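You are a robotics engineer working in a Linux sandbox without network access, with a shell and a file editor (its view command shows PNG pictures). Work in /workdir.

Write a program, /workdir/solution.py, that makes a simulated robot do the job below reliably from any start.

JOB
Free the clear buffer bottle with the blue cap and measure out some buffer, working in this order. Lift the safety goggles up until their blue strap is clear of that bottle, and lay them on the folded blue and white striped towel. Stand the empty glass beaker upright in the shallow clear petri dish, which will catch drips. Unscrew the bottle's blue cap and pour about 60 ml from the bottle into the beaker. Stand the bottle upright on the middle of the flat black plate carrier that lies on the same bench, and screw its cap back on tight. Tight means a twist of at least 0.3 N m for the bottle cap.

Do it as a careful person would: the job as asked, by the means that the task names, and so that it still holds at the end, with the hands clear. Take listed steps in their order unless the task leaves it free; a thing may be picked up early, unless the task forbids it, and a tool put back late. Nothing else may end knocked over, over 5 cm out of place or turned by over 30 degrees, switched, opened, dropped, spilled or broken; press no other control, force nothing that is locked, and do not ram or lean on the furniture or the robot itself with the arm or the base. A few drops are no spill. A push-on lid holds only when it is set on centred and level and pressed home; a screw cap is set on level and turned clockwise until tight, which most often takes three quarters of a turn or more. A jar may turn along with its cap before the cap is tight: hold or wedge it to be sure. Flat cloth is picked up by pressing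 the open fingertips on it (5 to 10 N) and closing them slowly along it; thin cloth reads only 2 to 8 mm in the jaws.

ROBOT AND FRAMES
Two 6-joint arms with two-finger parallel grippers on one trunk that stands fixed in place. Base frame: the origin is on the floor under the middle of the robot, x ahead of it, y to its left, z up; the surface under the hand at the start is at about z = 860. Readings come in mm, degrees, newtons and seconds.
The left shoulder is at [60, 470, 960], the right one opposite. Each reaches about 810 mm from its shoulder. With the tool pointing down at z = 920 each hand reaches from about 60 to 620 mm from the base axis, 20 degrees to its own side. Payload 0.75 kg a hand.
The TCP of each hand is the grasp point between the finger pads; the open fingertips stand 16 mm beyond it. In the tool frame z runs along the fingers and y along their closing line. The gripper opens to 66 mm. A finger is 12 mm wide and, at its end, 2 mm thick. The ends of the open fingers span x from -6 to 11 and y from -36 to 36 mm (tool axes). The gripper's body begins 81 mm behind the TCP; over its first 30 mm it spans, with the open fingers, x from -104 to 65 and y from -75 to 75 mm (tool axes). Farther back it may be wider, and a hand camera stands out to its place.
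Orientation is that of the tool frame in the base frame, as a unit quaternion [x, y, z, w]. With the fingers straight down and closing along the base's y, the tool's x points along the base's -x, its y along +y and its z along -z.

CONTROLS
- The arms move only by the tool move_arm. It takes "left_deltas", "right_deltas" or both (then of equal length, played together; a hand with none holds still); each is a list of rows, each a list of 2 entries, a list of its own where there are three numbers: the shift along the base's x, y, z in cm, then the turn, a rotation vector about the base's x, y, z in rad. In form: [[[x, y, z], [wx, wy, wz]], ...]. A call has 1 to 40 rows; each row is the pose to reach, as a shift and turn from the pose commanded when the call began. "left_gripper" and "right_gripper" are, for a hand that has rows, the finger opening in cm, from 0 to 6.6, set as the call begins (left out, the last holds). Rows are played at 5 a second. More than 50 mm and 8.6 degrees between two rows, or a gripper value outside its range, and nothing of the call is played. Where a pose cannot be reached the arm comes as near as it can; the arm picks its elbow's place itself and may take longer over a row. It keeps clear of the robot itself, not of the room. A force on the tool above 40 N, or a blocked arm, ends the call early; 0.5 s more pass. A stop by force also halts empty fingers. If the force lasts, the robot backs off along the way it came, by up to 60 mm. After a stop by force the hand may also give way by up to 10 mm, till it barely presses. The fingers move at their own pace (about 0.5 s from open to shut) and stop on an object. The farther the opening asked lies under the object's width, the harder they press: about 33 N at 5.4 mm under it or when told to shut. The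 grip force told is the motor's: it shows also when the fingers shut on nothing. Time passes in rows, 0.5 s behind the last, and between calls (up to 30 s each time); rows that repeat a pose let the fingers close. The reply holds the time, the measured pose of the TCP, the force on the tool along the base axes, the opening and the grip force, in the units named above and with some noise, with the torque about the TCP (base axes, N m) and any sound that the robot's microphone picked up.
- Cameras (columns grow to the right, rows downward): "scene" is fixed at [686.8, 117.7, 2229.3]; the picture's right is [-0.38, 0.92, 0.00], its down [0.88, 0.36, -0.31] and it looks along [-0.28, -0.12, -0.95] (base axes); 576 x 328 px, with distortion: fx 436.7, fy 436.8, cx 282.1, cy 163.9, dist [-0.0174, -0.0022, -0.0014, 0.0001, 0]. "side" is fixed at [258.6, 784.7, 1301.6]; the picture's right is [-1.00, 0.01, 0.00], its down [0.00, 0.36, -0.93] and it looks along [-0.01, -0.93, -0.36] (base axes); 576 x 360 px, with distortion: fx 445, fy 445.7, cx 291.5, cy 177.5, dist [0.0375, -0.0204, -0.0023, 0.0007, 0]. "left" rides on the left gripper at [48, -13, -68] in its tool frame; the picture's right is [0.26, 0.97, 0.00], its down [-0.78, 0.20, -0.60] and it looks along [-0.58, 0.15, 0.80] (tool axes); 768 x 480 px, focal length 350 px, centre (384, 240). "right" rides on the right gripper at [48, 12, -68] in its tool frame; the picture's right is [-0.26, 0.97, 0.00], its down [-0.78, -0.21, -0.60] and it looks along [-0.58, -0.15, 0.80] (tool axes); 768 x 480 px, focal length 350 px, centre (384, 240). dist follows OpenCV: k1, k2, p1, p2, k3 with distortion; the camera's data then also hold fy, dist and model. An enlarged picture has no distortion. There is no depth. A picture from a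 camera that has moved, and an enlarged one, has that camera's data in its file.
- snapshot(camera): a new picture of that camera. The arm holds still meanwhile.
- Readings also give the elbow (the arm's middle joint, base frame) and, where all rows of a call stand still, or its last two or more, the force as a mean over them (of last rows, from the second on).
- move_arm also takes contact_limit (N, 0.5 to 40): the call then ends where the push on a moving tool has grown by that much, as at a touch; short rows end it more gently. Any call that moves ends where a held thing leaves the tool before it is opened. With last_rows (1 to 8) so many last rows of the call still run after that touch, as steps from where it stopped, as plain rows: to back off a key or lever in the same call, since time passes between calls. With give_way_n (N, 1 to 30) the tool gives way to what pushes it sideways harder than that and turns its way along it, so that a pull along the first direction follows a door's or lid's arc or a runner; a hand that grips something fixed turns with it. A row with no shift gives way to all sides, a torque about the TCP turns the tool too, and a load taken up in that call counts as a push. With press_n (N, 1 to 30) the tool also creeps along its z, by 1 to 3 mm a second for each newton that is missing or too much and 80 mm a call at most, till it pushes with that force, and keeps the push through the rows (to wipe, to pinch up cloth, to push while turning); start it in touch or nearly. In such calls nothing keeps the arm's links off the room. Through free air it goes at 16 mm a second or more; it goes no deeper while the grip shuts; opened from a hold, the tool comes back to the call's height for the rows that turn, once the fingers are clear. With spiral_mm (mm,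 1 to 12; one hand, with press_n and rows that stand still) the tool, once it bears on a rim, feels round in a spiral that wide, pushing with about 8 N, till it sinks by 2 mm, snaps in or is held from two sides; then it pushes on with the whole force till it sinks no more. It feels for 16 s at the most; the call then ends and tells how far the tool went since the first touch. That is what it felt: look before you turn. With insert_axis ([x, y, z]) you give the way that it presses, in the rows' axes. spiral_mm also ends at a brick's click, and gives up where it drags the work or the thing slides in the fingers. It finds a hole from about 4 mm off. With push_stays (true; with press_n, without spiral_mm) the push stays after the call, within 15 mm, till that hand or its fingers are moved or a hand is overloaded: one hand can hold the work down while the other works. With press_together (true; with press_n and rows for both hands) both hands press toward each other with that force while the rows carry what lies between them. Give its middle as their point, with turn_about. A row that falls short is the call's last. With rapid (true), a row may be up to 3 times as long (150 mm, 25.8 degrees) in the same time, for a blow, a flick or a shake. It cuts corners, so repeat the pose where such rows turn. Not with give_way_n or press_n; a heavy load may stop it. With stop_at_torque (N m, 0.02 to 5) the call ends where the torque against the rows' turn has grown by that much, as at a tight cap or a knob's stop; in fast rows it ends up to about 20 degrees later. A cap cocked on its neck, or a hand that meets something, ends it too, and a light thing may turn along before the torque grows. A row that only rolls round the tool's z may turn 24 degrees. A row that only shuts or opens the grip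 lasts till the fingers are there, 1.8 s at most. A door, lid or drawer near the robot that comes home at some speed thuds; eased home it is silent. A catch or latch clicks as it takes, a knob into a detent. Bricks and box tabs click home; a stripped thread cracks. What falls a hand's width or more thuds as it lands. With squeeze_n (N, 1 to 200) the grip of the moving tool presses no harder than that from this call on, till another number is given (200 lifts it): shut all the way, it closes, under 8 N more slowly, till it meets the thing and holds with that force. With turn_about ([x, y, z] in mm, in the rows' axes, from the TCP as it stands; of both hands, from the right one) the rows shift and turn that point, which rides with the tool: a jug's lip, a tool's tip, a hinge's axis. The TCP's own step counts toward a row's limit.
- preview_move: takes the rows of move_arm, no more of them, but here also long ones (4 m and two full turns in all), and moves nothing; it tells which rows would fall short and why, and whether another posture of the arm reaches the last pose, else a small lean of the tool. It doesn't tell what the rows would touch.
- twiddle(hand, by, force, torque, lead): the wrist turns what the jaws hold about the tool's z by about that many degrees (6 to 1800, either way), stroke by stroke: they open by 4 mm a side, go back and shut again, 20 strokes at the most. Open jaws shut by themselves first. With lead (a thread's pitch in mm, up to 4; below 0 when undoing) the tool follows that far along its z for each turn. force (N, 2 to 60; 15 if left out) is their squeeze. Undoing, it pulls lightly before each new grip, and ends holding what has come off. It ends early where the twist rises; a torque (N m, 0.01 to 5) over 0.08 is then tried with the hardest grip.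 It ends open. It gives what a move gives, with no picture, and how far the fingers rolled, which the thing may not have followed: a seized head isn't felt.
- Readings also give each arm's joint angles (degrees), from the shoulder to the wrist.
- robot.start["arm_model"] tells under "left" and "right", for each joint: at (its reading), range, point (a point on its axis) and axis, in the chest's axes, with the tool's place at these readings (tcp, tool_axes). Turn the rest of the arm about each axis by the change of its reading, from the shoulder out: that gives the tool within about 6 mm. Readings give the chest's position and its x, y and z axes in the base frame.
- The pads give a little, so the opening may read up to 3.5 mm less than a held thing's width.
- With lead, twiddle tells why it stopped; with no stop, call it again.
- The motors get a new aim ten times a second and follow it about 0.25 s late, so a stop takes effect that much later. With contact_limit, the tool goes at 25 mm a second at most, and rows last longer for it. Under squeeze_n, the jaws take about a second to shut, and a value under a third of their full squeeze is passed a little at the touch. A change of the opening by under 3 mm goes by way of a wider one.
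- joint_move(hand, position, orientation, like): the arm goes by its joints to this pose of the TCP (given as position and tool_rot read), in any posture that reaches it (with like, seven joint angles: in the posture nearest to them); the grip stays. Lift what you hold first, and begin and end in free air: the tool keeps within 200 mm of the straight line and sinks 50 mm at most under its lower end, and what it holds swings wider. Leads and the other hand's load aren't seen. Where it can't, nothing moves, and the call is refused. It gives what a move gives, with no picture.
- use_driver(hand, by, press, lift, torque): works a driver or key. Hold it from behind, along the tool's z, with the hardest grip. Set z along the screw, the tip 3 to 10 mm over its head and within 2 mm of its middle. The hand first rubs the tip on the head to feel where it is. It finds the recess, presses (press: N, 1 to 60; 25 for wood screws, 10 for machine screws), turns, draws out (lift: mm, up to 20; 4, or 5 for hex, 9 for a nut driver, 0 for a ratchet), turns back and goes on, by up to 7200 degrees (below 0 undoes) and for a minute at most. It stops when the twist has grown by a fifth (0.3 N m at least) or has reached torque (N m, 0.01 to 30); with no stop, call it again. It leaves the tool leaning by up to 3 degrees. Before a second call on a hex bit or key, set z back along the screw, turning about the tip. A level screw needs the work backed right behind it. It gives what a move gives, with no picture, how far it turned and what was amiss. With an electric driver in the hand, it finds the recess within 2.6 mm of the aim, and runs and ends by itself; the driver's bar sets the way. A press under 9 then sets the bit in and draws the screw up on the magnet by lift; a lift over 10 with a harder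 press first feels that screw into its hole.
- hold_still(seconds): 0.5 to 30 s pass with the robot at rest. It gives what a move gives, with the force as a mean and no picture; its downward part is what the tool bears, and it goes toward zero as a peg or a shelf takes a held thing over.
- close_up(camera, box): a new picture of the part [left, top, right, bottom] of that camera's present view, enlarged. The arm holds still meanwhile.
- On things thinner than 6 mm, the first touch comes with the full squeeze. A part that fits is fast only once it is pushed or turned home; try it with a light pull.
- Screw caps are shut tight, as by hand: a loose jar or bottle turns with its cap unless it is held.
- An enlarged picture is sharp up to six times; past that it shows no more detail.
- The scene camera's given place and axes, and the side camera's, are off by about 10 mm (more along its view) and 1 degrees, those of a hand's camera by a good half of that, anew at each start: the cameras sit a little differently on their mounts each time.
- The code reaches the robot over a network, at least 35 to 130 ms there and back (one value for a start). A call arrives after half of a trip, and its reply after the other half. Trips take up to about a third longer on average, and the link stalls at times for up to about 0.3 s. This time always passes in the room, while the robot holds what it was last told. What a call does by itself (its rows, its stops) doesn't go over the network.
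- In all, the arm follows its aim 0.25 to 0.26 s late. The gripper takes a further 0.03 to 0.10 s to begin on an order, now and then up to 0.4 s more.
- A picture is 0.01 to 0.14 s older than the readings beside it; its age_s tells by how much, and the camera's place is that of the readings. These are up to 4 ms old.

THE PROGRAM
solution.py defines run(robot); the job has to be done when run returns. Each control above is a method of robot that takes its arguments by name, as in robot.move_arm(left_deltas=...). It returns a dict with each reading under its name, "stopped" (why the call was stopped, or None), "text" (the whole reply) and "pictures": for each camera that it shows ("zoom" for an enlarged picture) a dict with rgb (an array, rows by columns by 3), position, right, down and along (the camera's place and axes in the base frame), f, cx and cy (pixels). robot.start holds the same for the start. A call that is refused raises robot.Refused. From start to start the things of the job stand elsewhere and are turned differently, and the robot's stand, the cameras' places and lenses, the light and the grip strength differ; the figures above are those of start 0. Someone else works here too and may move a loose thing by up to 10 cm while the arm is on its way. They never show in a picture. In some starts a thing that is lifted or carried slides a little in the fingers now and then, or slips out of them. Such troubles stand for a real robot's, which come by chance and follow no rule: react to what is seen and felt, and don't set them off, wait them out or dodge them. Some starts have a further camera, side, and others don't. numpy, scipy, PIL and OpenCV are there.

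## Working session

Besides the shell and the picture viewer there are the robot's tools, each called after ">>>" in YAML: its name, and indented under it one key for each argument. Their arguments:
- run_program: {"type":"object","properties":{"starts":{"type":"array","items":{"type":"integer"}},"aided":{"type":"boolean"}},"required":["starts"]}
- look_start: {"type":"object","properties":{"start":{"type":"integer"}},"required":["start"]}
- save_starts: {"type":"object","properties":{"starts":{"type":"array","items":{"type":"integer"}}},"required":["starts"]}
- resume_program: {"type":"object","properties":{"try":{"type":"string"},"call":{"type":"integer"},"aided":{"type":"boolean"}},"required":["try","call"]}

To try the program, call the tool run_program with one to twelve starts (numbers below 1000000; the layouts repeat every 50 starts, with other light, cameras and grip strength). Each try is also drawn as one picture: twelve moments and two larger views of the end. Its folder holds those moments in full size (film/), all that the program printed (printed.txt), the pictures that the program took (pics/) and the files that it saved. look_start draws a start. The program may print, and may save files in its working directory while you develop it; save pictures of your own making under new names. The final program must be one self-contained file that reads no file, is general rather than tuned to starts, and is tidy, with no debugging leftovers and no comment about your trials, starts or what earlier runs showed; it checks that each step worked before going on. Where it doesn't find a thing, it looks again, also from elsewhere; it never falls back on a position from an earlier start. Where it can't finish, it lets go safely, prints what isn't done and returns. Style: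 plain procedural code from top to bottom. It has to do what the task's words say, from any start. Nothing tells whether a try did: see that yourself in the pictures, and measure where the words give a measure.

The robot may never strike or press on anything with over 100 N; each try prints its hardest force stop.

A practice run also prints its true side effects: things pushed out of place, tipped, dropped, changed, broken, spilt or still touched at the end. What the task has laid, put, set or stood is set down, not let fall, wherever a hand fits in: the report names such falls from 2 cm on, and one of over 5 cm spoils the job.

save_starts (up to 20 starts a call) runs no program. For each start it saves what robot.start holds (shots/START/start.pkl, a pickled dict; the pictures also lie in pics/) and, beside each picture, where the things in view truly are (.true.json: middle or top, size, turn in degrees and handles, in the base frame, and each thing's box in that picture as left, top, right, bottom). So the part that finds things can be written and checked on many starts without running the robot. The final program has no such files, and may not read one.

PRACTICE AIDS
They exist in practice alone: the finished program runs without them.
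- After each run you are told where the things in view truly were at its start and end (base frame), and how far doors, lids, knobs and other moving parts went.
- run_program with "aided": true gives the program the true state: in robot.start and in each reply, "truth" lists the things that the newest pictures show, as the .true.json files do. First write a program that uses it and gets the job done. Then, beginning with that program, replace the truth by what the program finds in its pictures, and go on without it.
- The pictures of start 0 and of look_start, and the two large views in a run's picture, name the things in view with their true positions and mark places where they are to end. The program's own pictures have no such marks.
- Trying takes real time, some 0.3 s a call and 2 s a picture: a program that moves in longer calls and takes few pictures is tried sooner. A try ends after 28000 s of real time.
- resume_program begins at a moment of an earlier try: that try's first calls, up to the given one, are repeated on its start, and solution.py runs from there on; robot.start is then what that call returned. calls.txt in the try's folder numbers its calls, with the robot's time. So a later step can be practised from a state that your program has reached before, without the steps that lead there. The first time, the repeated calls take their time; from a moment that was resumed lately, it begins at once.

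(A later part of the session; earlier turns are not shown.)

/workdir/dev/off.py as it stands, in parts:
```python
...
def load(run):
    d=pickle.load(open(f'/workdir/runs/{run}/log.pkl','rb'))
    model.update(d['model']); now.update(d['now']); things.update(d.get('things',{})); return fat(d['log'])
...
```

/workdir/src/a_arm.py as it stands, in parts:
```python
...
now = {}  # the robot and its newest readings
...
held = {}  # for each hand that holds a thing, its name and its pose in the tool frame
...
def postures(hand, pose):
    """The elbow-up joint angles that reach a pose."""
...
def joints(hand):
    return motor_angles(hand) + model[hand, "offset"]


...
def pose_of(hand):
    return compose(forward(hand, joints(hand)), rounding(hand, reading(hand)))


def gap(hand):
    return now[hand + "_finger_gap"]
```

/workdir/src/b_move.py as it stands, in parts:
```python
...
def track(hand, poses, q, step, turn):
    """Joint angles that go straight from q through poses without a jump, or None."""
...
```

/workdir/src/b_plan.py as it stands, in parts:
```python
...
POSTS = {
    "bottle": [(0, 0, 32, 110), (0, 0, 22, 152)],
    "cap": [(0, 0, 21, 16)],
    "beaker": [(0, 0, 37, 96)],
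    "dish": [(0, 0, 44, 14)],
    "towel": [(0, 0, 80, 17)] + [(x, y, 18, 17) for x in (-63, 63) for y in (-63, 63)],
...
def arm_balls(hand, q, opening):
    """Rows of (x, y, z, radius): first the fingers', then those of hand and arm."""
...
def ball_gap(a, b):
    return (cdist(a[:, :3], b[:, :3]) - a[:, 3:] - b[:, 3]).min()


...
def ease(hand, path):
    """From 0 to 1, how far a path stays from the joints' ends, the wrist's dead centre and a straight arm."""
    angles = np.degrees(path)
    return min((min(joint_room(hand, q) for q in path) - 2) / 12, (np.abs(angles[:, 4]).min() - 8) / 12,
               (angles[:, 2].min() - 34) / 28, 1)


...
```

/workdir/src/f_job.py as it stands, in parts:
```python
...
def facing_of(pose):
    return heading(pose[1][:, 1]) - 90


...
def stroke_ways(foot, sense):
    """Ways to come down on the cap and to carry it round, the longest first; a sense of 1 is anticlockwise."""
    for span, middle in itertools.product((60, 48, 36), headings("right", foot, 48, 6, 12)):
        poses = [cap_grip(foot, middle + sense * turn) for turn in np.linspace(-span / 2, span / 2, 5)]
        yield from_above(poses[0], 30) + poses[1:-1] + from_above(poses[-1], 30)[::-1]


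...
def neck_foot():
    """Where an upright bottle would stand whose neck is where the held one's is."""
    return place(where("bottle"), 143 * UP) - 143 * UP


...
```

```bash
cd /workdir; cat src/c_cam.py src/e_see.py
```

```text
# ---------------------------------------------------------------- cameras

# A finger's tip edge, a point on each silhouette edge that leaves it, and its hull, as
# (x, distance outward from the jaw's face, z) in the tool frame.
TIP_OUTLINE = np.array([[12.5, 9.6, -3], [8.6, 1.4, 15.9], [8.6, 0.1, 15.9], [-1.2, 0.1, 15.9], [-13.4, 3.2, -20]])
FINGER_HULL = np.array([[9, 0, 16], [-1.5, 0, 16], [9, 2, 16], [-1.5, 2, 16], [-28, 6, -62], [-28, 30, -62],
                        [27, 5, -45], [27, 28, -45], [30, 5, -55], [30, 28, -55], [25, 5, -66], [25, 30, -66]], float)


def finger(points, side, opening):
    return (points + [0, opening / 2, 0]) * [1, side, 1]


def told_pose(picture):
    axes = np.stack([picture["right"], picture["down"], picture["along"]], 1)
    return np.array(picture["position"], float), Rotation.from_matrix(axes).as_matrix()


def make_view(camera, picture):
    view = dict(picture, camera=camera, told=told_pose(picture))
    if camera in HANDS:
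        tool_pose = compose(view["told"], inverse(model[camera, "told camera"]))
        view.update(motor=motor_angles(camera), gap=gap(camera), told=rounding(camera, tool_pose))
    view["pose"] = true_camera(view, model)
    view["clear"] = past_arms(view)
    return view


def true_camera(view, guess):
    camera, carrier = view["camera"], view["told"]
    if camera in HANDS:
        carrier = compose(links(guess[camera, "shoulder"], view["motor"] + guess[camera, "offset"])[2], carrier)
    return compose(carrier, guess[camera, "camera"])


def snapshot(camera):
    return make_view(camera, call("snapshot", camera=camera)["pictures"][camera])


def project(view, points, pose=None):
    """Pixel places (column, row) of points; those behind the camera land far outside."""
    local = place(inverse(pose or view["pose"]), points)
    x, y = np.moveaxis(local[..., :2] / np.maximum(local[..., 2:], 1e-3), -1, 0)
    if "dist" in view:
        k1, k2, p1, p2, k3 = view["dist"]
        r = np.minimum(x * x + y * y, 2.0)
        gain = 1 + r * (k1 + r * (k2 + r * k3))
        x, y = x * gain + 2 * p1 * x * y + p2 * (r + 2 * x * x), y * gain + p1 * (r + 2 * y * y) + 2 * p2 * x * y
    pixels = np.stack([view["cx"] + view["f"] * x, view["cy"] + view.get("fy", view["f"]) * y], -1)
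    return np.clip(pixels - 0.5, -3e4, 3e4)


def sample(image, pixels):
    flat = pixels.reshape(pixels.shape[0], -1, 2).astype(np.float32)
    values = cv2.remap(image, flat, None, cv2.INTER_LINEAR)
    return values.reshape(pixels.shape[:-1] + image.shape[2:])


def close_up(camera, centre, radius):
    """An enlarged view of a ball of space."""
    whole = now["whole", camera]
    if camera in HANDS:
        whole = dict(whole, pose=compose(pose_of(camera), model[camera, "camera"]))
    height, width = whole["rgb"].shape[:2]
    depth = max(place(inverse(whole["pose"]), centre)[2], 1.0)
    half = np.clip(radius * whole["f"] / depth, height / 12, height / 2) * np.array([width / height, 1])
    middle = np.clip(project(whole, centre), half, [width, height] - half)
    box = np.round(np.r_[middle - half, middle + half]).astype(int).tolist()
    return make_view(camera, call("close_up", camera=camera, box=box)["pictures"]["zoom"])


def past_fingers(view, margin):
    """Where a hand camera's own fingers, grown by a margin in pixels, do not hide the room."""
    clear = np.ones(view["rgb"].shape[:2], np.uint8)
    if view["camera"] in HANDS:
        for side in (-1, 1):
            pixels = project(view, finger(FINGER_HULL, side, view["gap"]), model[view["camera"], "camera"])
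            hull = cv2.convexHull(np.round(pixels).astype(np.int32))
            cv2.fillConvexPoly(clear, hull, 0)
            cv2.polylines(clear, [hull], True, 0, int(2 * margin + 1))
    return clear > 0


def past_arms(view):
    """Where a view is hidden neither by its own fingers nor by another arm."""
    clear = cv2.erode(past_fingers(view, 6).astype(np.float32), np.ones((5, 5)), borderValue=0)
    for hand in set(HANDS) - {view["camera"]}:
        for ball in arm_balls(hand, joints(hand), gap(hand)):
            depth = place(inverse(view["pose"]), ball[:3])[2]
            if depth > 2 * ball[3]:
                centre = np.round(project(view, ball[:3])).astype(int).tolist()
                cv2.circle(clear, centre, int((ball[3] + 7) * view["f"] / depth), 0, -1)
    return clear


def blur(image, sigma):
    return cv2.GaussianBlur(np.asarray(image, np.float32), (0, 0), sigma)


def log_grey(view, sigma=0.7):
    return np.log(blur(view["rgb"] @ np.full(3, 1 / 3, np.float32), sigma) + 8)


def grid(low, high, cell, z):
    x, y = np.meshgrid(np.arange(low[0], high[0], cell), np.arange(low[1], high[1], cell), indexing="ij")
    return np.stack([x, y, np.full(x.shape, z)], -1)



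# ---------------------------------------------------------------- finding things

def blueness(view, sigma=0.7):
    red, _, blue = cv2.split(blur(view["rgb"], sigma))
    return np.log((blue + 12) / (red + 12))


def curve(height, corners, measure=log_grey):
    """A level edge of a thing: its height over the thing's foot and what shows it, and its points as complex numbers."""
    corners = np.array([complex(*corner) for corner in corners])
    run = np.r_[0, np.cumsum(np.abs(np.diff(corners)))]
    return (height, measure), np.interp(np.arange(0, run[-1], 0.5), run, corners)


def ring(height, radius, measure=log_grey, centre=(0, 0)):
    return curve(height, [centre + radius * level(angle)[:2] for angle in range(0, 361, 4)], measure)


def mirrored(*curves):
    return [(layer, side) for layer, points in curves for side in (points, points.conj())]


# The things' edges in their own frames. The goggles' x points to the strap, the carrier's away from its screws.
SHAPES = {
    "bottle": [ring(150.7, 20.6, blueness)],
    "cap": [ring(15.3, 20.7, blueness), ring(15.3, 20.6), ring(0.5, 20.8, blueness)],
    "collar": [ring(131.5, 20.8, blueness), ring(131.5, 17.8, blueness)],
    "beaker": [ring(93.5, 34.6), ring(93.5, 34.0), ring(0, 22.2), ring(0, 27.2)],
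    "rim": [ring(93.5, 34.6), ring(93.5, 34.0)],
    "dish": [ring(12.5, 43.0), ring(0, 33.0), ring(0, 37.4)],
    "carrier": [ring(25, 4, centre=(-50, 25)), ring(25, 4, centre=(-50, -25))] + mirrored(
        curve(23, [(-66, 0), (-66, 45), (66, 45), (66, 0)]),
        curve(20, [(-79, 0), (-79, 52), (-70, 61), (79, 61), (88, 52), (88, 0)]),
        curve(22, [(-35, 52), (-73, 52), (-73, 30)]), curve(22, [(35, 52), (73, 52), (73, 30)])),
    "goggles": mirrored(
        curve(19, [(78, 0), (77, 18), (73, 36), (68, 49)], blueness),
        curve(28, [(68, 49), (65, 55), (50, 70), (41, 75)], blueness),
        curve(40, [(41, 75), (31, 79), (10, 80), (-6, 78)], blueness),
        curve(72, [(-80, 0), (-77, 23), (-68, 45), (-60, 57)]),
        curve(72, [(-39, 0), (-38, 13), (-35, 26), (-30, 40), (-22, 55)])),
}


def laid_flat(view, points, measure):
    """An image made from a view, as it lies on a level grid of points, and the weight that each cell deserves."""
    ray = points - view["pose"][0]
    footprint = (ray @ view["pose"][1][:, 2]) ** 2 / view["f"] / np.maximum(np.abs(ray[..., 2]), 1)
    pixels = project(view, points)
    weight = sample(view["clear"], pixels) / (1 + (footprint / 1.2) ** 4)
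    finest = np.percentile(footprint[weight > 0], 30) if weight.any() else 1.0
    sigma = np.clip(0.4 * (points[1, 0, 0] - points[0, 0, 0]) / finest, 0.5, 4)
    return sample(measure(view, sigma), pixels), weight.astype(np.float32)


def edge_field(views, points, measure):
    """How clearly the views agree on an edge in each cell, as a phasor at twice its angle, and where they see."""
    cell = points[1, 0, 0] - points[0, 0, 0]
    total, seen = 0, 0
    for view in views:
        flat, weight = laid_flat(view, points, measure)
        dx, dy = np.gradient(flat, cell)
        dx2, dy2, dxy = (blur(part, max(0.7, 0.6 / cell)) for part in (dx * dx, dy * dy, dx * dy))
        total = total + weight * (dx2 - dy2 + 2j * dxy) / (dx2 + dy2 + (0.04 / max(cell, 1)) ** 2)
        seen = seen + weight
    return np.array([total / np.maximum(seen, 0.1), np.minimum(seen / 0.1, 1)], np.complex64)


def stamp(curves, yaw, cell, half):
    """The edge field that curves would make, and the cells that they cover."""
    image = np.zeros((2, 2 * half + 1, 2 * half + 1), np.complex64)
    for points in curves:
        points = points * np.exp(1j * np.radians(yaw)) / cell
        cells = np.round(points.real).astype(int) + half, np.round(points.imag).astype(int) + half
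        np.add.at(image[0], cells, -np.exp(2j * np.angle(np.gradient(points))))
        np.add.at(image[1], cells, 1)
    return image


def match_shape(views, shape, low, high, floor, cell, yaws, taken=()):
    """The best fit of a shape whose middle lies between two corners, off places taken: its score, middle and yaw."""
    half = int(max(np.abs(points).max() for _, points in shape) / cell) + 2
    count = sum(len(points) for _, points in shape)
    plane = grid(low - half * cell, high + half * cell, cell, floor)
    size = [fft.next_fast_len(side) for side in plane.shape[:2]]
    spectra = {(height, measure): fft.fft2(edge_field(views, plane + height * UP, measure), size)
               for height, measure in dict(shape)}
    middles = plane[half:-half, half:-half, :2]
    free = np.all([np.linalg.norm(middles - point[:2], axis=2) > 62 for point in taken], 0)
    fits = []
    for yaw in yaws:
        product = sum(spectrum * fft.fft2(stamp([points for other, points in shape if other == layer],
                                                yaw, cell, half), size).conj() for layer, spectrum in spectra.items())
        agree, seen = fft.ifft2(product).real[:, :plane.shape[0] - 2 * half, :plane.shape[1] - 2 * half]
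        score = np.pad(free * agree / np.maximum(seen, 0.6 * count), 1, "edge")
        i, j = np.array(np.unravel_index(score[1:-1, 1:-1].argmax(), agree.shape)) + 1
        index = np.array([i + peak_shift(score[i - 1:i + 2, j]), j + peak_shift(score[i, j - 1:j + 2])]) - 1
        fits.append((float(score[i, j]), at(low + cell * index, floor), float(yaw)))
    return max(fits, key=lambda fit: fit[0])


def find_shape(name, views, low, high, floor=BENCH, taken=()):
    """A rough search between two corners, then a fine one."""
    shape, is_round = SHAPES[name], name not in ("carrier", "goggles")
    _, middle, yaw = match_shape(views, shape, low, high, floor, 1.25 if is_round else 2.0,
                                 [0] if is_round else range(0, 360, 4), taken)
    return match_shape(views, shape, middle[:2] - 6, middle[:2] + 6, floor, 0.5,
                       [0] if is_round else yaw + np.arange(-3, 4))


def find_towel(views, low, high):
    """The patch where blue and white stripes alternate: its share of a towel's area, middle and yaw."""
    cell = 2.0
    points = grid(low - 120, high + 120, cell, BENCH + 16)
    flats = [laid_flat(view, points, blueness) for view in views]
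    flat = sum(image * weight for image, weight in flats) / (sum(weight for _, weight in flats) + 1e-3)
    disc = cv2.getStructuringElement(cv2.MORPH_ELLIPSE, (17, 17))
    blue = (flat > np.median(flat) + 0.2).astype(np.uint8)
    stripes = blue - cv2.morphologyEx(blue, cv2.MORPH_OPEN, disc)
    stripes = cv2.morphologyEx(stripes, cv2.MORPH_OPEN, np.ones((3, 3)))
    patch = cv2.morphologyEx(cv2.morphologyEx(stripes, cv2.MORPH_CLOSE, disc), cv2.MORPH_OPEN, disc)
    outlines = cv2.findContours(patch, cv2.RETR_EXTERNAL, cv2.CHAIN_APPROX_SIMPLE)[0]
    if not outlines:
        return 0.0, at(low, BENCH), 0.0
    outline = max(outlines, key=cv2.contourArea)
    (j, i), _, angle = cv2.minAreaRect(outline)
    return cv2.contourArea(outline) * cell ** 2 / 155 ** 2, at(points[0, 0, :2] + cell * np.array([i, j]), BENCH), -angle


LEAST_SCORES = {"bottle": 0.6, "dish": 0.57, "beaker": 0.55, "carrier": 0.6, "goggles": 0.55, "towel": 0.35}


def locate(name, views, low, high, floor=BENCH):
    """The best pose for a thing between two corners, and how well it fits; a fit of 1 or more is a sure one."""
    if name == "towel":
        score, middle, yaw = find_towel(views, low, high)
        if name in things and length(middle - things[name][0]) < 12 + 80 * (1 - score):
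            middle, yaw = things[name][0], heading(things[name][1][:, 0])
    else:
        on_bench = floor == BENCH
        rivals = ("bottle", "dish") if name == "beaker" and on_bench and (high - low).max() > 60 else ()
        shape = "rim" if name == "beaker" and not on_bench else "collar" if name == "bottle" and now.get("open") else name
        score, middle, yaw = find_shape(shape, views, low, high, floor, [things[n][0] for n in rivals if n in things])
    DEBUG('locate', name, round(score, 2), middle, yaw, [v['camera'] for v in views], 'true', true_place(name))
    return (middle, rot_z(np.radians(yaw))), score / LEAST_SCORES[name]


def look(name, *hands):
    """Look at a thing afresh, where it was and then round about. If it is nowhere else, a part of it will do."""
    foot = things[name][0]
    own, size = [snapshot(hand) for hand in hands], np.abs(SKINS[name]).max()

    def within(reach):
        views = own + [close_up("scene", foot + SKINS[name][:, 2].max() / 2 * UP, size + reach)]
        keep('look', (name, views, foot, foot[2]))
        return locate(name, views, foot[:2] - reach, foot[:2] + reach, foot[2])

    pose, fit = within(12)
    fit *= np.abs(pose[0] - foot).max() < 10
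    if fit < 1:
        elsewhere, other_fit = within(125)
        if other_fit >= 1:
            pose = elsewhere
        elif fit < 0.7:
            raise Trouble(f"the {name} is not to be seen")
    things[name] = pose


def search(names):
    """Look for things all over the bench: from above, and if need be with the hands' cameras."""
    views, missing = overview(), list(names)
    for hand, side in ((None, 0), ("left", 1), ("right", -1)):
        if hand and missing and hand not in held:
            for position, towards, pitch, roll in SURVEY[:3]:
                pose = np.array(position) * [1, side, 1], tool(side * towards, pitch, side * roll)
                swing(hand, nearest_posture(hand, pose, parked(hand)))
                call("hold_still", seconds=0.5)
                views.append(snapshot(hand))
            swing(hand, parked(hand))
        for name in list(missing):
            pose, fit = locate(name, views, *WORKSPACE)
            if fit >= 1:
                things[name] = pose
                missing.remove(name)
    if missing:
        raise Trouble("not found: " + ", ".join(missing))


def clutter():
    """Points on the outlines of the bright things on the bench, the bottle left out."""
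    points, views = grid(*WORKSPACE, 4, BENCH + 10), overview()
    flats = [laid_flat(view, points, log_grey) for view in views]
    seen = sum(weight for _, weight in flats)
    flat = sum(image * weight for image, weight in flats) / (seen + 1e-6)
    three = np.ones((3, 3))
    lightest, darkest = cv2.dilate(flat, three), cv2.erode(flat, three)
    outlines = (lightest - darkest > 0.35) & (lightest > np.median(flat[seen > 0]) + 0.45) & (cv2.erode(seen, three) > 0)
    points = points[outlines]
    eye, foot = views[0]["pose"][0], things["bottle"][0]
    shadow = [eye + (foot + z * UP - eye) * (eye[2] - BENCH) / (eye[2] - BENCH - z) for z in (0, 50, 100, 150)]
    return points[cdist(points, shadow).min(1) > 46]


def cap_in_hand(view, hold):
    """The cap's pose in the tool frame, from its outline in the hand's own view, and how well that fits."""
    camera, middle = model["right", "camera"], place(hold, 8 * UP)
    near = heading(place(inverse(hold), camera[0]))
    arc = np.array([level(near + turn) for turn in np.linspace(-66, 66, 14)])
    sides = np.array([level(near + side * 76) for side in (-1, 1) for _ in range(7)])
    # The near edges of top and bottom, their far edges, the wall's upper end and its sides; and the way out of each.
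    edges = np.array([20.3 * arc + 7.8 * UP, 20.7 * arc - 7.8 * UP, 7.8 * UP - 20.3 * arc, -7.8 * UP - 20.7 * arc,
                      21 * arc + 6.5 * UP, 21 * sides + np.outer(np.tile(np.linspace(-6, 5, 7), 2), UP)])
    outward = np.array([[UP] * 14, [-UP] * 14] * 2 + [[UP] * 14, sides])
    best = np.zeros(4)
    for width, steps, counts in ((0.9, (1.3, 1.2, 1.3, 4), (7, 1, 7, 8)), (0.35, (0.4, 0.4, 0.4, 1), (4, 2, 4, 5))):
        colours = np.dstack([log_grey(view, 2.5 * width), 2 * blueness(view, 2.5 * width)])
        tries = best + steps * np.array(list(itertools.product(*[range(-count, count + 1) for count in counts])))
        axes = Rotation.from_euler("y", tries[:, 3:], degrees=True).as_matrix() @ hold[1]
        inner, outer = (sample(colours, project(view, np.einsum("nij,ekj->neki", axes, edges + step * outward)
                                                + (middle + tries[:, :3])[:, None, None], camera))
                        for step in (-width, width))
        clear = np.tanh(np.linalg.norm(inner - outer, axis=3) / 0.5).mean(2)
        eye = np.sum((camera[0] - middle - tries[:, :3]) * axes[:, :, 2], 1)
        rims = np.where(np.c_[eye > 8, eye < -8], clear[:, 2:4], clear[:, :2])
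        blue = np.clip(inner[:, 1::4, :, 1] / 0.4, 0, 1).mean((1, 2))
        scores = (rims.sum(1) + clear[:, 4] / 2 + 1.5 * clear[:, 5]) / 4 * blue
        best = tries[scores.argmax()]
    return shifted(turned(hold, middle, np.radians([0, best[3], 0])), best[:3]), scores.max()


def collar_shift(view, tool_pose, hold):
    """How far the held bottle's blue collar has slid between the fingers, if it is to be seen."""
    shifts = grid((-36, -36), (36, 36), 1, 0).reshape(-1, 3) @ tool_pose[1][:, [0, 2, 1]].T
    blue = np.clip(blueness(view, 1.5) / 0.5, 0, 1)
    rings = (place(compose(tool_pose, hold), [131 * UP + radius * level(turn) for turn in range(0, 360, 10)])
             for radius in (19.5, 12))
    on, within = (sample(blue, project(view, shifts[:, None] + points)).mean(1) for points in rings)
    DEBUG('collar', shifts[(on - within).argmax()], (on - within).max())
    return shifts[(on - within).argmax()] * ((on - within).max() > 0.35)


BORE, ML_PER_MM = 32.3, 3.29  # the beaker's inner radius, and its graduation
LEVELS = np.arange(0, 45, 0.25)
EDGES = np.r_[np.linspace(-60, 60, 24), np.linspace(120, 240, 24)]  # the far and the near edge of a surface, in degrees


def steps_down(view, foot, heights, turns):
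    """How much lighter it is just under than just over the beaker's wall: by shift aside, height and turn round it."""
    towards = heading(foot - view["pose"][0])
    middles = foot + np.arange(-8, 9)[:, None, None] * level(towards + 90) + heights[:, None] * UP
    points = middles[:, :, None] + [BORE * level(towards + turn) for turn in turns]
    grey = log_grey(view, 1.2)
    return sample(grey, project(view, points - 0.7 * UP)) - sample(grey, project(view, points + 0.7 * UP))


def surface_edges(view, foot):
    """How much a surface at each level would outshine its surroundings along its edges."""
    return steps_down(view, foot, LEVELS, EDGES) * np.sign(np.cos(np.radians(EDGES)))


def base_height(view, foot):
    """How far over its supposed foot a view shows the dark edge of the empty beaker's base."""
    heights = np.arange(-6, 6, 0.25)
    scores = np.tanh(steps_down(view, foot, heights, np.linspace(152, 208, 16))).mean(2).max(0)
    DEBUG('base', heights[scores.argmax()], scores.max())
    if scores.max() < 0.4:
        raise Trouble("the beaker's base is not to be seen")
    return heights[scores.argmax()]


def contents(view, foot, when_empty):
    """The millilitres in the beaker, or None if no still surface shows that was not there before."""
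    scores = np.tanh((surface_edges(view, foot) - maximum_filter1d(when_empty.clip(0), 3, axis=1)) / 0.04).mean(2).max(0)
    DEBUG('level', LEVELS[scores.argmax()], round(scores.max(), 2), round(scores[np.abs(LEVELS - LEVELS[scores.argmax()]) > 2.5].max(), 2))
    return ML_PER_MM * LEVELS[scores.argmax()] if scores.max() > 0.45 else None
```

```bash
cd /workdir; ls runs | grep 042; cut -c1-230 runs/042_start126/debug.txt | tail -42
```

```text
042_start101
042_start109
042_start110
042_start126
042_start135
042_start54
042_start62
042_start72
042_start78
042_start86
[482] sight collar 0.61 [-9.74 20.12  0.  ] [508.73 -82.1  884.  ] ([508.0, -80.0, 958.0], -81.0, 0)
[486] over [ 2.7  2.   4.4 -0.3 -0.1  0. ] true-model [ 0.2  1.3 -0.2] tilt true 0 model 0.3
[487] down [ 1.1  1.7  0.  -0.1  0.1  0.1] true-model [-0.2  1.7 -0. ] tilt true 0 model 0.2
[488] sight collar 0.86 [1.87 2.88 0.  ] [522.48 -97.18 884.  ] ([520.0, -98.0, 958.0], -81.0, 0)
[488] cpu 1.6
[488] MARK stand_bottle call 261
[488] cap in hand 0.8 [1.3 0.  1.3] 2 true-model [-2.8  0.6 -0.3] tilt true 46 model 45.6
[501] cap in hand 0.8 [0.  0.  0.4] 0 true-model [-2.4  0.4 -0.3] tilt true 1 model 0.9
[503] sight cap 0.87 [0.12 1.38 0.  ] [ 521.27  -96.4  1031.26] ([520.0, -98.0, 1039.0], 176.0, 1)
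[505] over neck [0. 0. 0.] [ -0.1   -0.65 151.2 ] cap-b [ 0.  0. 85.] 257 tilt 0 0 b [520.0, -98.0, 958.0] -81
[507]   on neck [ -0.08  -0.78 139.51] cap-b [ 0.  0. 73.] 257 tilt 1 1 b [520.0, -99.0, 958.0] -81 [26.7, 12.7, 4.2]
[508]   in neck [ -0.18  -0.78 139.51] cap-b [ 1.  0. 73.] 257 tilt 1 1 b [519.0, -99.0, 958.0] -81 [23.8, 9.4, 7.8]
[512] screw [-0.32, 0.46, 0.31] cap-b [ 0. -1. 72.] 221 tilt 1 1 b [519.0, -99.0, 958.0] -81
[515] retry close_bottle the right arm finds no free way 
[529] locate beaker 0.73 [445.78 203.61 864.  ] 0.0 ['scene'] true ([445.0, 203.0, 911.0], -34.0, 0)
[529] locate beaker 0.72 [445.68 202.54 864.  ] 0.0 ['scene'] true ([445.0, 203.0, 911.0], -34.0, 0)
[529] locate carrier 0.6 [ 520.97 -100.96  860.  ] 320.0 ['scene'] true ([518.0, -102.0, 884.0], -129.0, None)
[529] locate dish 0.71 [445.42 202.31 860.  ] 0.0 ['scene'] true ([441.0, 203.0, 867.0], -91.0, 0)
[529] locate goggles 0.82 [ 328.04 -287.51  876.  ] 14.0 ['scene'] true ([326.0, -288.0, 914.0], -76.0, 1)
[529] locate towel 0.75 [ 331.75 -291.14  860.  ] -10.954063415527344 ['scene'] true ([327.0, -295.0, 868.0], -101.0, 0)
[532] sight bottle 0.95 [-0.73 -1.89  0.  ] [519.94 -98.66 884.  ] ([519.0, -99.0, 958.0], -81.0, 0)
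[532] retry close_bottle the right arm finds no free way 
[538] locate beaker 0.74 [445.99 203.36 864.  ] 0.0 ['scene'] true ([445.0, 203.0, 911.0], -34.0, 0)
[538] locate carrier 0.61 [ 520.76 -101.    860.  ] 320.0 ['scene'] true ([518.0, -102.0, 884.0], -129.0, None)
[538] locate dish 0.71 [445.55 202.2  860.  ] 0.0 ['scene'] true ([441.0, 203.0, 867.0], -91.0, 0)
[538] locate goggles 0.82 [ 328.05 -287.48  876.  ] 14.0 ['scene'] true ([326.0, -288.0, 914.0], -76.0, 1)
[538] locate towel 0.75 [ 331.75 -291.14  860.  ] -10.954063415527344 ['scene'] true ([327.0, -295.0, 868.0], -101.0, 0)
[540] sight bottle 0.95 [-0.24  0.2   0.  ] [519.24 -98.38 884.  ] ([518.0, -98.0, 958.0], -81.0, 0)
[540] retry close_bottle the right arm finds no free way 
[549] locate beaker 0.75 [445.92 203.53 864.  ] 0.0 ['scene'] true ([445.0, 203.0, 911.0], -34.0, 0)
[549] locate carrier 0.62 [ 520.62 -101.09  860.  ] 320.0 ['scene'] true ([518.0, -102.0, 884.0], -129.0, None)
[549] locate dish 0.71 [445.55 202.34 860.  ] 0.0 ['scene'] true ([441.0, 203.0, 867.0], -91.0, 0)
[549] locate goggles 0.82 [ 328.04 -287.5   876.  ] 14.0 ['scene'] true ([326.0, -288.0, 914.0], -76.0, 1)
[549] locate towel 0.75 [ 331.75 -291.14  860.  ] -10.954063415527344 ['scene'] true ([327.0, -295.0, 868.0], -101.0, 0)
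[552] sight bottle 0.96 [ 0.26 -0.07  0.  ] [518.84 -98.09 884.  ] ([518.0, -98.0, 958.0], -80.0, 0)
[552] retry close_bottle the right arm finds no free way 
[552] Traceback (most recent call last):
  File "solution.py", line 1929, in guarded
    t=_time.process_time(); assert attempt(s); DEBUG('cpu',round(_time.process_time()-t,1)); mark(s.__name__)
                                   ~~~~~~~^^^
AssertionError
```

```bash
cd /workdir; cat dev/off.py; cat dev/build.sh; cat dev/fake.py; cat dev/dryall.sh
```

```text
import sys,glob,json
sys.path.insert(0,'/workdir/dev')
for _f in sorted(glob.glob('/workdir/src/*.py'))+['/workdir/dev/dbg.py']: exec(compile(open(_f).read(),_f,'exec'))
from mont import montage
def load(run):
    d=pickle.load(open(f'/workdir/runs/{run}/log.pkl','rb'))
    model.update(d['model']); now.update(d['now']); things.update(d.get('things',{})); return fat(d['log'])
def fat(x):
    if isinstance(x,dict) and 'rgb' in x and x['rgb'].ndim<3: return dict(x,rgb=cv2.imdecode(x['rgb'],1),clear=cv2.imdecode(x['clear'],0).astype(np.float32))
    if isinstance(x,(list,tuple)): return type(x)(fat(y) for y in x)
    if isinstance(x,dict): return {k:fat(v) for k,v in x.items()}
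    return x
def fix(v): v['pose']=true_camera(v,model); return v
def bgr(v,g=.7): return np.ascontiguousarray((255*(v['rgb'][...,::-1]/255.)**g).astype(np.uint8))
def draw(im,v,P,col=(0,255,0),closed=False,k=1):
    cv2.polylines(im,[np.round(((project(v,P)+.5)*k-.5)*8).astype(np.int32)],closed,col,1,cv2.LINE_AA,3)
def facing(v,centre,r,n=400,up=UP):
    "the view resampled on a plane through centre that faces the camera"
    a=unit(centre-v['pose'][0]); x=unit(np.cross(a,up)); y=np.cross(a,x); t=np.linspace(-r,r,n)
    P=centre+t[None,:,None]*x+t[:,None,None]*y
    w=dict(v,pose=(v['pose'][0],np.stack([x,y,a],1)),f=length(centre-v['pose'][0])*(n-1)/2/r,cx=n/2,cy=n/2,rgb=sample(v['rgb'],project(v,P))); w.pop('dist',0); w.pop('fy',0); return w
cd /workdir; cat src/*.py dev/dbg.py "$@" > solution.py; python3 -m py_compile solution.py; date
"kinematic dry run of the planner on the true layouts"
from dev.chk0 import *
import dev.off as O, time, traceback
load('020_start0'); model.update(model_from(np.zeros(len(SPREAD))))
def setq(h,q,g=None):
    m=q-model[h,'offset']; now[h+'_joint angles']=np.insert(np.degrees(m*motor_signs(h)),2,0); p,R=as_told(h,m); now[h+'_position']=p; now[h+'_tool_rot']=Rotation.from_matrix(R).as_quat()
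    if g is not None: now[h+'_finger_gap']=g
OUT=[]; ROWS=[0]; droop.update(left=0,right=0)
def f_play(h,path,push=None,**o): setq(h,path[-1]); ROWS[0]+=len(path)+3
def f_grip(h,o,**k): now[h+'_finger_gap']=o; return o
def f_take(h,name,planned): now[h+"_finger_gap"]=np.mean(GAPS[name]); held[h]=name,compose(inverse(pose_of(h)),things[name])
def f_go(hand,entries):
    for m,way,path in entries[:8]:
        if go_to(hand,path[0]):
            n=sys._getframe(1).f_code.co_name
            if n!='park': OUT.append('%s:%s m%.2f e%.1f'%(n[:4] if n!='reach_for' else sys._getframe(1).f_locals['name'][:4],hand[0],m,ease(hand,path)))
            return way
    raise Trouble('no way (%d entries) in %s'%(len(entries),sys._getframe(1).f_code.co_name))
O.play=f_play; O.swing=lambda h,q:setq(h,q); O.search=lambda *a:0; O.sight=lambda sh,foot,c=0:foot; O.find_shape=lambda *a:(0,0,0); O.check_cap=lambda:0; O.close_up=lambda *a:{"pose":[0]}; O.command=lambda *a,**k:None; O.true_place=lambda n:0; O.grip=f_grip; O.take=f_take; O.go_to_best=f_go; O.look=lambda *a,**k:None; O.DEBUG=lambda *a:None; O.keep=lambda t,v:v; O.hold_error=lambda h:0; O.tr=lambda *a:0
def f_clutter():
    b=now['b0']; P=np.array([[x,y,0] for x in np.linspace(-43,43,22) for y in(-64,64)]+[[x,y,0] for y in np.linspace(-64,64,32) for x in(-43,43)])
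    return np.vstack([P@rot_z(np.radians(-6)).T+b+[195,120,10],[[b[0]+295,y,870] for y in range(-500,300,8)]])
O.clutter=f_clutter; O.call=lambda *a,**k:0; O.snapshot=lambda *a:0; O.st=lambda h:[0]*9; O.rel=lambda:0
def f_grip(h,o,**k): now[h+'_finger_gap']=o or 41; return o or 41
O.grip=f_grip
def f_screw(a): held.pop('right')
O.turn_cap=lambda p:(O.slide("right",*p[1:]) or 60,False); O.screw_cap=lambda d:O.over_neck(-1,56); O.tip_bottle=lambda d:0; O.collar_shift=lambda *a:0*UP; O.base_height=lambda *a:0; O.surface_edges=lambda *a:0; O.contents=lambda *a:60; O.print=lambda *a:0
_wp=working_places
def f_wp():
    r=_wp(); OUT.append('spot %s goal %s'%((r[0]-things['bottle'][0])[:2].astype(int),(r[1]-things['carrier'][0])[:2].astype(int))); return r
O.working_places=f_wp
import inspect
_src=open('/workdir/src/b_plan.py').read(); _src=_src[_src.index('def clearance'):_src.index('def ease')].replace('def clearance','def why').replace('return min(least + [ball_gap(balls, others)])','least+=[ball_gap(balls,others)]; names=["floor","base","wall"]+[n for n in set(things)-{load and load[0]} for _ in POSTS[n]]+["arm"]; k=np.argsort(least)[:3]; return [(names[i],round(float(least[i]))) for i in k]')
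exec(_src,O.__dict__); why=O.why
def layout(s):
    T=true_things(s); things.clear(); held.clear(); OUT.clear(); ROWS[0]=0; now['last']={}; now.pop('carrier home',0); now.pop('cap loosened',0)
    for n,k in TRUE.items():
        if n=='cap': continue
        t=T.get(k) or T[k+' top']; c=t.get('centre') or t['top']
        things[n]=at(c,BENCH),rot_z(np.radians(t['yaw']+90 if n in('goggles','carrier') else 0))
    for h in HANDS: setq(h,parked(h),66)
    now['back edge']=max(f[0] for f,_ in things.values())+100
    now['b0']=things['bottle'][0]
    return T
def dry(steps,starts):
    for s in starts:
        layout(s); t=time.time()
        try:
            for f in steps:
                f()
                if f.__name__=='move_beaker' and len(steps)>2: OUT.clear()
        except Trouble as e: OUT.append('TROUBLE %s'%e)
        print(s,'%.0fs'%(time.time()-t),'%ds'%(ROWS[0]/5),' | '.join(OUT),flush=True)
if __name__=='__main__':
    import os; exec(os.environ.get('SET',''),O.__dict__)
    dry([getattr(O,n) for n in sys.argv[1].split(',')],eval(sys.argv[2]))
cd /workdir; ALL=${ALL:-move_goggles,move_beaker,make_room,open_bottle,pour_buffer,stand_bottle,close_bottle,leave_bottle,return_carrier}
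(timeout 570 python3 -m dev.fake $ALL "list(${1:-range(40)})[::2]" > /tmp/a.txt 2>&1 &  timeout 570 python3 -m dev.fake $ALL "list(${1:-range(40)})[1::2]" > /tmp/b.txt 2>&1; wait); cat /tmp/a.txt /tmp/b.txt | sort -n | sed 's/ e1.0//g; s/ | /|/g; s/|swing//g; s/:[lr] m0*/ /g; s/spot \[0 0\]//; s/ r[2-9][0-9]\/[0-9]//g; s/ e0/ e/g' | cut -c1-250
```

```bash
cd /workdir; grep -a -n -E "places|MARK|stroke|pull|take|sight|over " runs/042_start126/debug.txt | cut -c1-200 | head -50
```

```text
15:[59] MARK prepare call 57
17:[97] take goggles 4.2 [-0.5 -1.5 -2.  -0.2  0.1  0.3] true-model [-0.2  1.3  3.4] tilt true 17 model 14.3
18:[115] over [-0.7 -0.6  3.5 -0.   0.  -0.2] true-model [-2.2  2.6  3.5] tilt true 3 model 0.0
23:[126] MARK move_goggles call 79
26:[141] take beaker 3.6 [-1.6 -0.8  0.3 -0.4  0.1  0.1] true-model [-2.1 -0.3 -0.5] tilt true 0 model 0.0
28:[152] over [ 0.3  0.4  2.2 -0.1  0.1  0.5] true-model [-1.1 -0.8  0.2] tilt true 0 model 0.2
34:[164] MARK move_beaker call 104
37:[164] places [-45. -45.   0.] [-96. 108.   0.] 49.092393808508525
39:[196] take bottle 59.0 [-1.3 -0.1 -0.  -0.1  0.2 -0.1] true-model [-2.2 -0.5 -0. ] tilt true 0 model 0.0
40:[204] over [ 1.1  0.9  4.2 -0.2 -0.  -0. ] true-model [-2.5  2.  -1.2] tilt true 2 model 0.2
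42:[211] take bottle 59.2 [ 1.4  0.4  0.7 -0.1 -0.3  0. ] true-model [-3.1 -1.7  1. ] tilt true 0 model 0.0
53:[250] MARK make_room call 152
54:[252] sight bottle 0.97 [-1.31 -1.11  0.  ] [ 382.83 -144.64  860.  ] ([381.0, -145.0, 934.0], -93.0, 0)
55:[267] stroke 60 [ 0.2 -0.8  0.9  0.6 -0.  -0. ] [-15.6, -8.3, -4.3] cap-b [ 0.  0. 70.] 60 tilt 0 0 b [381.0, -145.0, 934.0] -93
56:[278] stroke 120 [-0.1 -0.3 -2.  -0.4  0.1 -0.2] [-14.4, -6.6, -6.1] cap-b [ 0.  0. 71.] 120 tilt 0 0 b [381.0, -145.0, 934.0] -93
57:[290] stroke 180 [-1.3  0.6 -2.4 -0.8 -0.   0.1] [-16.1, -5.6, -5.9] cap-b [ 0.  0. 72.] 180 tilt 0 0 b [380.0, -145.0, 934.0] -93
58:[301] stroke 240 [-0.7  0.3 -2.4 -0.4  0.1 -0.1] [-17.7, -7.9, -7.2] cap-b [ 0.  0. 73.] 240 tilt 0 0 b [381.0, -145.0, 934.0] -93
59:[313] stroke 300 [ 0.4 -0.6  2.5  0.5 -0.1 -0.2] [-14.1, -7.4, -3.0] cap-b [ 0.  0. 79.] 299 tilt 0 1 b [381.0, -145.0, 934.0] -93
60:[314] pull [ 0.87 -1.03 15.92] [4.2, 3.6, -4.8] cap-b [ 1. -1. 95.] 299 tilt 0 1 b [381.0, -145.0, 934.0] -93
61:[316] pull [ 0.66 -0.4  27.4 ] [-0.1, 0.1, -8.0] cap-b [  0.   0. 106.] 300 tilt 0 1 b [381.0, -145.0, 934.0] -93
64:[328] MARK open_bottle call 185
90:[456] MARK pour_buffer call 239
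93:[469] over [-1.4 -1.2  0.  -1.  -0.2 -0.3] true-model [ -7.7  12.5 -25.7] tilt true 14 model 1.0
95:[481] take bottle 54.1 [-0.5 -0.2 -0.2  0.1  0.3 -0.1] true-model [-10.4  22.1   0. ] tilt true 0 model 0.0
96:[482] sight collar 0.61 [-9.74 20.12  0.  ] [508.73 -82.1  884.  ] ([508.0, -80.0, 958.0], -81.0, 0)
97:[486] over [ 2.7  2.   4.4 -0.3 -0.1  0. ] true-model [ 0.2  1.3 -0.2] tilt true 0 model 0.3
99:[488] sight collar 0.86 [1.87 2.88 0.  ] [522.48 -97.18 884.  ] ([520.0, -98.0, 958.0], -81.0, 0)
101:[488] MARK stand_bottle call 261
104:[503] sight cap 0.87 [0.12 1.38 0.  ] [ 521.27  -96.4  1031.26] ([520.0, -98.0, 1039.0], 176.0, 1)
105:[505] over neck [0. 0. 0.] [ -0.1   -0.65 151.2 ] cap-b [ 0.  0. 85.] 257 tilt 0 0 b [520.0, -98.0, 958.0] -81
116:[532] sight bottle 0.95 [-0.73 -1.89  0.  ] [519.94 -98.66 884.  ] ([519.0, -99.0, 958.0], -81.0, 0)
123:[540] sight bottle 0.95 [-0.24  0.2   0.  ] [519.24 -98.38 884.  ] ([518.0, -98.0, 958.0], -81.0, 0)
130:[552] sight bottle 0.96 [ 0.26 -0.07  0.  ] [518.84 -98.09 884.  ] ([518.0, -98.0, 958.0], -80.0, 0)
```

```bash
cd /workdir; sed -n 64,101p runs/042_start126/debug.txt | grep -a -v -E "level|dip" | cut -c1-200; cat > dev/t1.py <<'EOF'
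import dev.off as O
from dev.off import *
_src=open('/workdir/src/b_plan.py').read(); _src=_src[_src.index('def clearance'):_src.index('def ease')].replace('def clearance','def why').replace('return min(least + [ball_gap(balls, others)])','least+=[ball_gap(balls,others)]; names=["floor","base","wall"]+[n for n in set(things)-{load and load[0]} for _ in POSTS[n]]+["arm"]; k=np.argsort(least)[:3]; return [(names[i],round(float(least[i]))) for i in k]')
exec(_src,O.__dict__); why=O.why
def full(run,tag=None):
    d=pickle.load(open(f'/workdir/runs/{run}/log.pkl','rb'))
    if tag: d=d['marks'][tag]
    for k in('model','lead','aim','droop','things','held','now'): getattr(O,k).clear(); getattr(O,k).update(d[k])
EOF
cat > /tmp/q.py <<'EOF'
from dev.t1 import *
full('042_start126')
print(held['left'][1][0], facing_of(pose_of('left')), pose_of('left')[0], neck_foot(), now['cap pitch'])
for sense in (-1,):
  for way in stroke_ways(neck_foot(),sense):
    for q in postures('right',way[0]):
        path=q[4]>0 and track('right',way,q,25,10)
        if path: print(round(facing_of(way[0])),round(facing_of(way[-1])),round(ease('right',path),2),why('right',path,56,None,['bottle']))
EOF
timeout 300 python3 /tmp/q.py 2>&1 | tail -40 || true; cd /workdir; PYTHONPATH=. timeout 300 python3 /tmp/q.py | tail -50
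```

```text
[328] MARK open_bottle call 185
[328] locate beaker 0.81 [433.98 204.15 864.  ] 0.0 ['scene'] true ([433.0, 204.0, 911.0], -29.0, 0)
[330] SLID bottle [26.  0.  5.] tilt off -1 z 934.0 gap 59.4
[333] SLID bottle [ 2. -0. -3.] tilt off 3 z 1026.0 gap 58.0
[340] pour (-35.40773172570896, -1) true-model [ -4.8   1.9 -27.8] tilt true 4 model 0.1
[346] lip true-model [ 10.   21.3 -12.7] tilt true 60 model 59.5
[346] collar [  6.8   24.8  -13.99] 0.6242304
[363] watch [ -95.07 -102.36   74.15] -264.77136337240023
[366] base -1.25 0.7540201
[456] SLID bottle [ 2. -2. -2.] tilt off 6 z 951.0 gap 57.5
[456] cpu 2.0
[456] MARK pour_buffer call 239
[464] locate carrier 0.89 [ 520.1  -101.29  860.  ] 321.0 ['scene'] true ([518.0, -102.0, 884.0], -129.0, None)
[467] SLID bottle [-1. -0. -9.] tilt off 12 z 961.0 gap 57.5
[469] over [-1.4 -1.2  0.  -1.  -0.2 -0.3] true-model [ -7.7  12.5 -25.7] tilt true 14 model 1.0
[470] down [-0.6 -0.6 -0.2 -0.   0.5  0.1] true-model [ -7.5  12.9 -25.7] tilt true 13 model 0.5
[481] take bottle 54.1 [-0.5 -0.2 -0.2  0.1  0.3 -0.1] true-model [-10.4  22.1   0. ] tilt true 0 model 0.0
[482] sight collar 0.61 [-9.74 20.12  0.  ] [508.73 -82.1  884.  ] ([508.0, -80.0, 958.0], -81.0, 0)
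[486] over [ 2.7  2.   4.4 -0.3 -0.1  0. ] true-model [ 0.2  1.3 -0.2] tilt true 0 model 0.3
[487] down [ 1.1  1.7  0.  -0.1  0.1  0.1] true-model [-0.2  1.7 -0. ] tilt true 0 model 0.2
[488] sight collar 0.86 [1.87 2.88 0.  ] [522.48 -97.18 884.  ] ([520.0, -98.0, 958.0], -81.0, 0)
[488] cpu 1.6
[488] MARK stand_bottle call 261
63 3 1 [('arm', -32), ('bottle', 35), ('bottle', 45)]
-261 39 0.37 [('arm', -10), ('bottle', 35), ('bottle', 45)]
57 -3 1 [('arm', -36), ('bottle', 35), ('bottle', 45)]
-255 45 -0.04 [('arm', -8), ('bottle', 35), ('bottle', 45)]
51 -9 0.91 [('arm', -37), ('bottle', 35), ('bottle', 45)]
45 -15 0.67 [('arm', -37), ('bottle', 35), ('bottle', 45)]
39 -21 0.38 [('arm', -37), ('bottle', 35), ('bottle', 45)]
33 -27 -0.04 [('arm', -37), ('bottle', 35), ('bottle', 45)]
75 27 1 [('arm', -15), ('bottle', 35), ('bottle', 45)]
69 21 1 [('arm', -18), ('bottle', 35), ('bottle', 45)]
81 33 1 [('arm', -12), ('bottle', 35), ('bottle', 45)]
63 15 1 [('arm', -23), ('bottle', 35), ('bottle', 45)]
87 39 0.91 [('arm', -10), ('bottle', 35), ('bottle', 45)]
57 9 1 [('arm', -28), ('bottle', 35), ('bottle', 45)]
-267 45 0.67 [('arm', -8), ('bottle', 35), ('bottle', 45)]
51 3 1 [('arm', -32), ('bottle', 35), ('bottle', 45)]
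-261 51 0.37 [('arm', -5), ('bottle', 35), ('bottle', 45)]
45 -3 1 [('arm', -36), ('bottle', 35), ('bottle', 45)]
-255 57 -0.04 [('arm', -3), ('bottle', 35), ('bottle', 45)]
39 -9 0.91 [('arm', -37), ('bottle', 35), ('bottle', 45)]
33 -15 0.67 [('arm', -37), ('bottle', 35), ('bottle', 45)]
27 -21 0.38 [('arm', -37), ('bottle', 35), ('bottle', 45)]
21 -27 -0.04 [('arm', -37), ('bottle', 35), ('bottle', 45)]
69 33 1 [('arm', -12), ('bottle', 35), ('bottle', 45)]
63 27 1 [('arm', -15), ('bottle', 35), ('bottle', 45)]
75 39 1 [('arm', -10), ('bottle', 35), ('bottle', 45)]
57 21 1 [('arm', -18), ('bottle', 35), ('bottle', 45)]
81 45 1 [('arm', -8), ('bottle', 35), ('bottle', 45)]
51 15 1 [('arm', -23), ('bottle', 35), ('bottle', 45)]
87 51 0.91 [('arm', -5), ('bottle', 35), ('bottle', 45)]
45 9 1 [('arm', -28), ('bottle', 35), ('bottle', 45)]
-267 57 0.67 [('arm', -3), ('bottle', 35), ('bottle', 45)]
39 3 1 [('arm', -32), ('bottle', 35), ('bottle', 45)]
-261 63 0.37 [('arm', 0), ('bottle', 35), ('bottle', 45)]
33 -3 1 [('arm', -36), ('bottle', 35), ('bottle', 45)]
-255 69 -0.04 [('arm', 3), ('bottle', 35), ('bottle', 45)]
27 -9 0.91 [('arm', -37), ('bottle', 35), ('bottle', 45)]
21 -15 0.67 [('arm', -37), ('bottle', 35), ('bottle', 45)]
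15 -21 0.38 [('arm', -37), ('bottle', 35), ('bottle', 45)]
9 -27 -0.04 [('arm', -37), ('bottle', 35), ('bottle', 45)]Traceback (most recent call last):
  File "/tmp/q.py", line 1, in <module>
    from dev.t1 import *
  File "/workdir/dev/t1.py", line 1, in <module>
    import dev.off as O
  File "/workdir/dev/off.py", line 3, in <module>
    for _f in sorted(glob.glob('/workdir/src/*.py'))+['/workdir/dev/dbg.py']: exec(compile(open(_f).read(),_f,'exec'))
                                                                              ~~~~^^^^^^^^^^^^^^^^^^^^^^^^^^^^^^^^^^^^
  File "/workdir/src/a_arm.py", line 4, in <module>
    import cv2
ModuleNotFoundError: No module named 'cv2'
```

```bash
cd /workdir; cat > /tmp/q.py <<'EOF'
from dev.t1 import *
for tag in ('make_room','stand_bottle',None):
    full('042_start126',tag)
    print(tag,held['left'][1][0], facing_of(pose_of('left')), pose_of('left')[0], neck_foot(), now['cap pitch'])
way=list(stroke_ways(neck_foot(),-1))[3]
q=[q for q in postures('right',way[0]) if q[4]>0][0]; path=track('right',way,q,25,10)
L=arm_balls('left',joints('left'),gap('left'))
for q in path:
    R=arm_balls('right',q,56); D=cdist(R[:,:3],L[:,:3])-R[:,3:]-L[:,3]; i,j=np.unravel_index(D.argmin(),D.shape); print(i,j,D.min().round(),R[i],L[j])
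EOF
timeout 300 python3 /tmp/q.py 2>&1 | tail -40
```

```text
make_room [79.93  0.5  -1.81] -72.292560566666 [ 387.18 -158.16  938.05] [ 383.91 -143.7   859.56] 49.092393808508525
stand_bottle [ 81.3   -1.13 -24.45] -65.85579577141608 [ 538.39 -132.01  959.78] [522.48 -97.18 884.  ] 49.092393808508525
None [ 80.71  -1.69 -25.24] -65.11961338384361 [ 535.92 -131.95  959.6 ] [518.84 -98.09 884.  ] 49.092393808508525
4 13 3.0 [ 490.31  -85.89 1055.31    6.  ] [ 497.57  -50.19 1055.46   27.  ]
4 13 6.0 [ 490.31  -85.89 1040.31    6.  ] [ 497.57  -50.19 1055.46   27.  ]
5 13 13.0 [ 483.65  -94.88 1037.3    10.  ] [ 497.57  -50.19 1055.46   27.  ]
5 13 9.0 [ 484.39  -90.29 1037.3    10.  ] [ 497.57  -50.19 1055.46   27.  ]
5 13 5.0 [ 485.68  -85.89 1037.3    10.  ] [ 497.57  -50.19 1055.46   27.  ]
5 13 1.0 [ 487.58  -81.64 1037.3    10.  ] [ 497.57  -50.19 1055.46   27.  ]
6 13 -4.0 [ 474.92  -83.48 1053.22   17.  ] [ 497.57  -50.19 1055.46   27.  ]
6 13 -10.0 [ 477.23  -77.86 1053.22   17.  ] [ 497.57  -50.19 1055.46   27.  ]
6 13 -16.0 [ 480.2   -72.61 1053.22   17.  ] [ 497.57  -50.19 1055.46   27.  ]
6 13 -22.0 [ 483.89  -67.78 1053.22   17.  ] [ 497.57  -50.19 1055.46   27.  ]
6 13 -28.0 [ 488.11  -63.48 1053.22   17.  ] [ 497.57  -50.19 1055.46   27.  ]
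6 13 -23.0 [ 488.11  -63.48 1068.22   17.  ] [ 497.57  -50.19 1055.46   27.  ]
5 13 -16.0 [ 504.02  -66.02 1067.3    10.  ] [ 497.57  -50.19 1055.46   27.  ]
```

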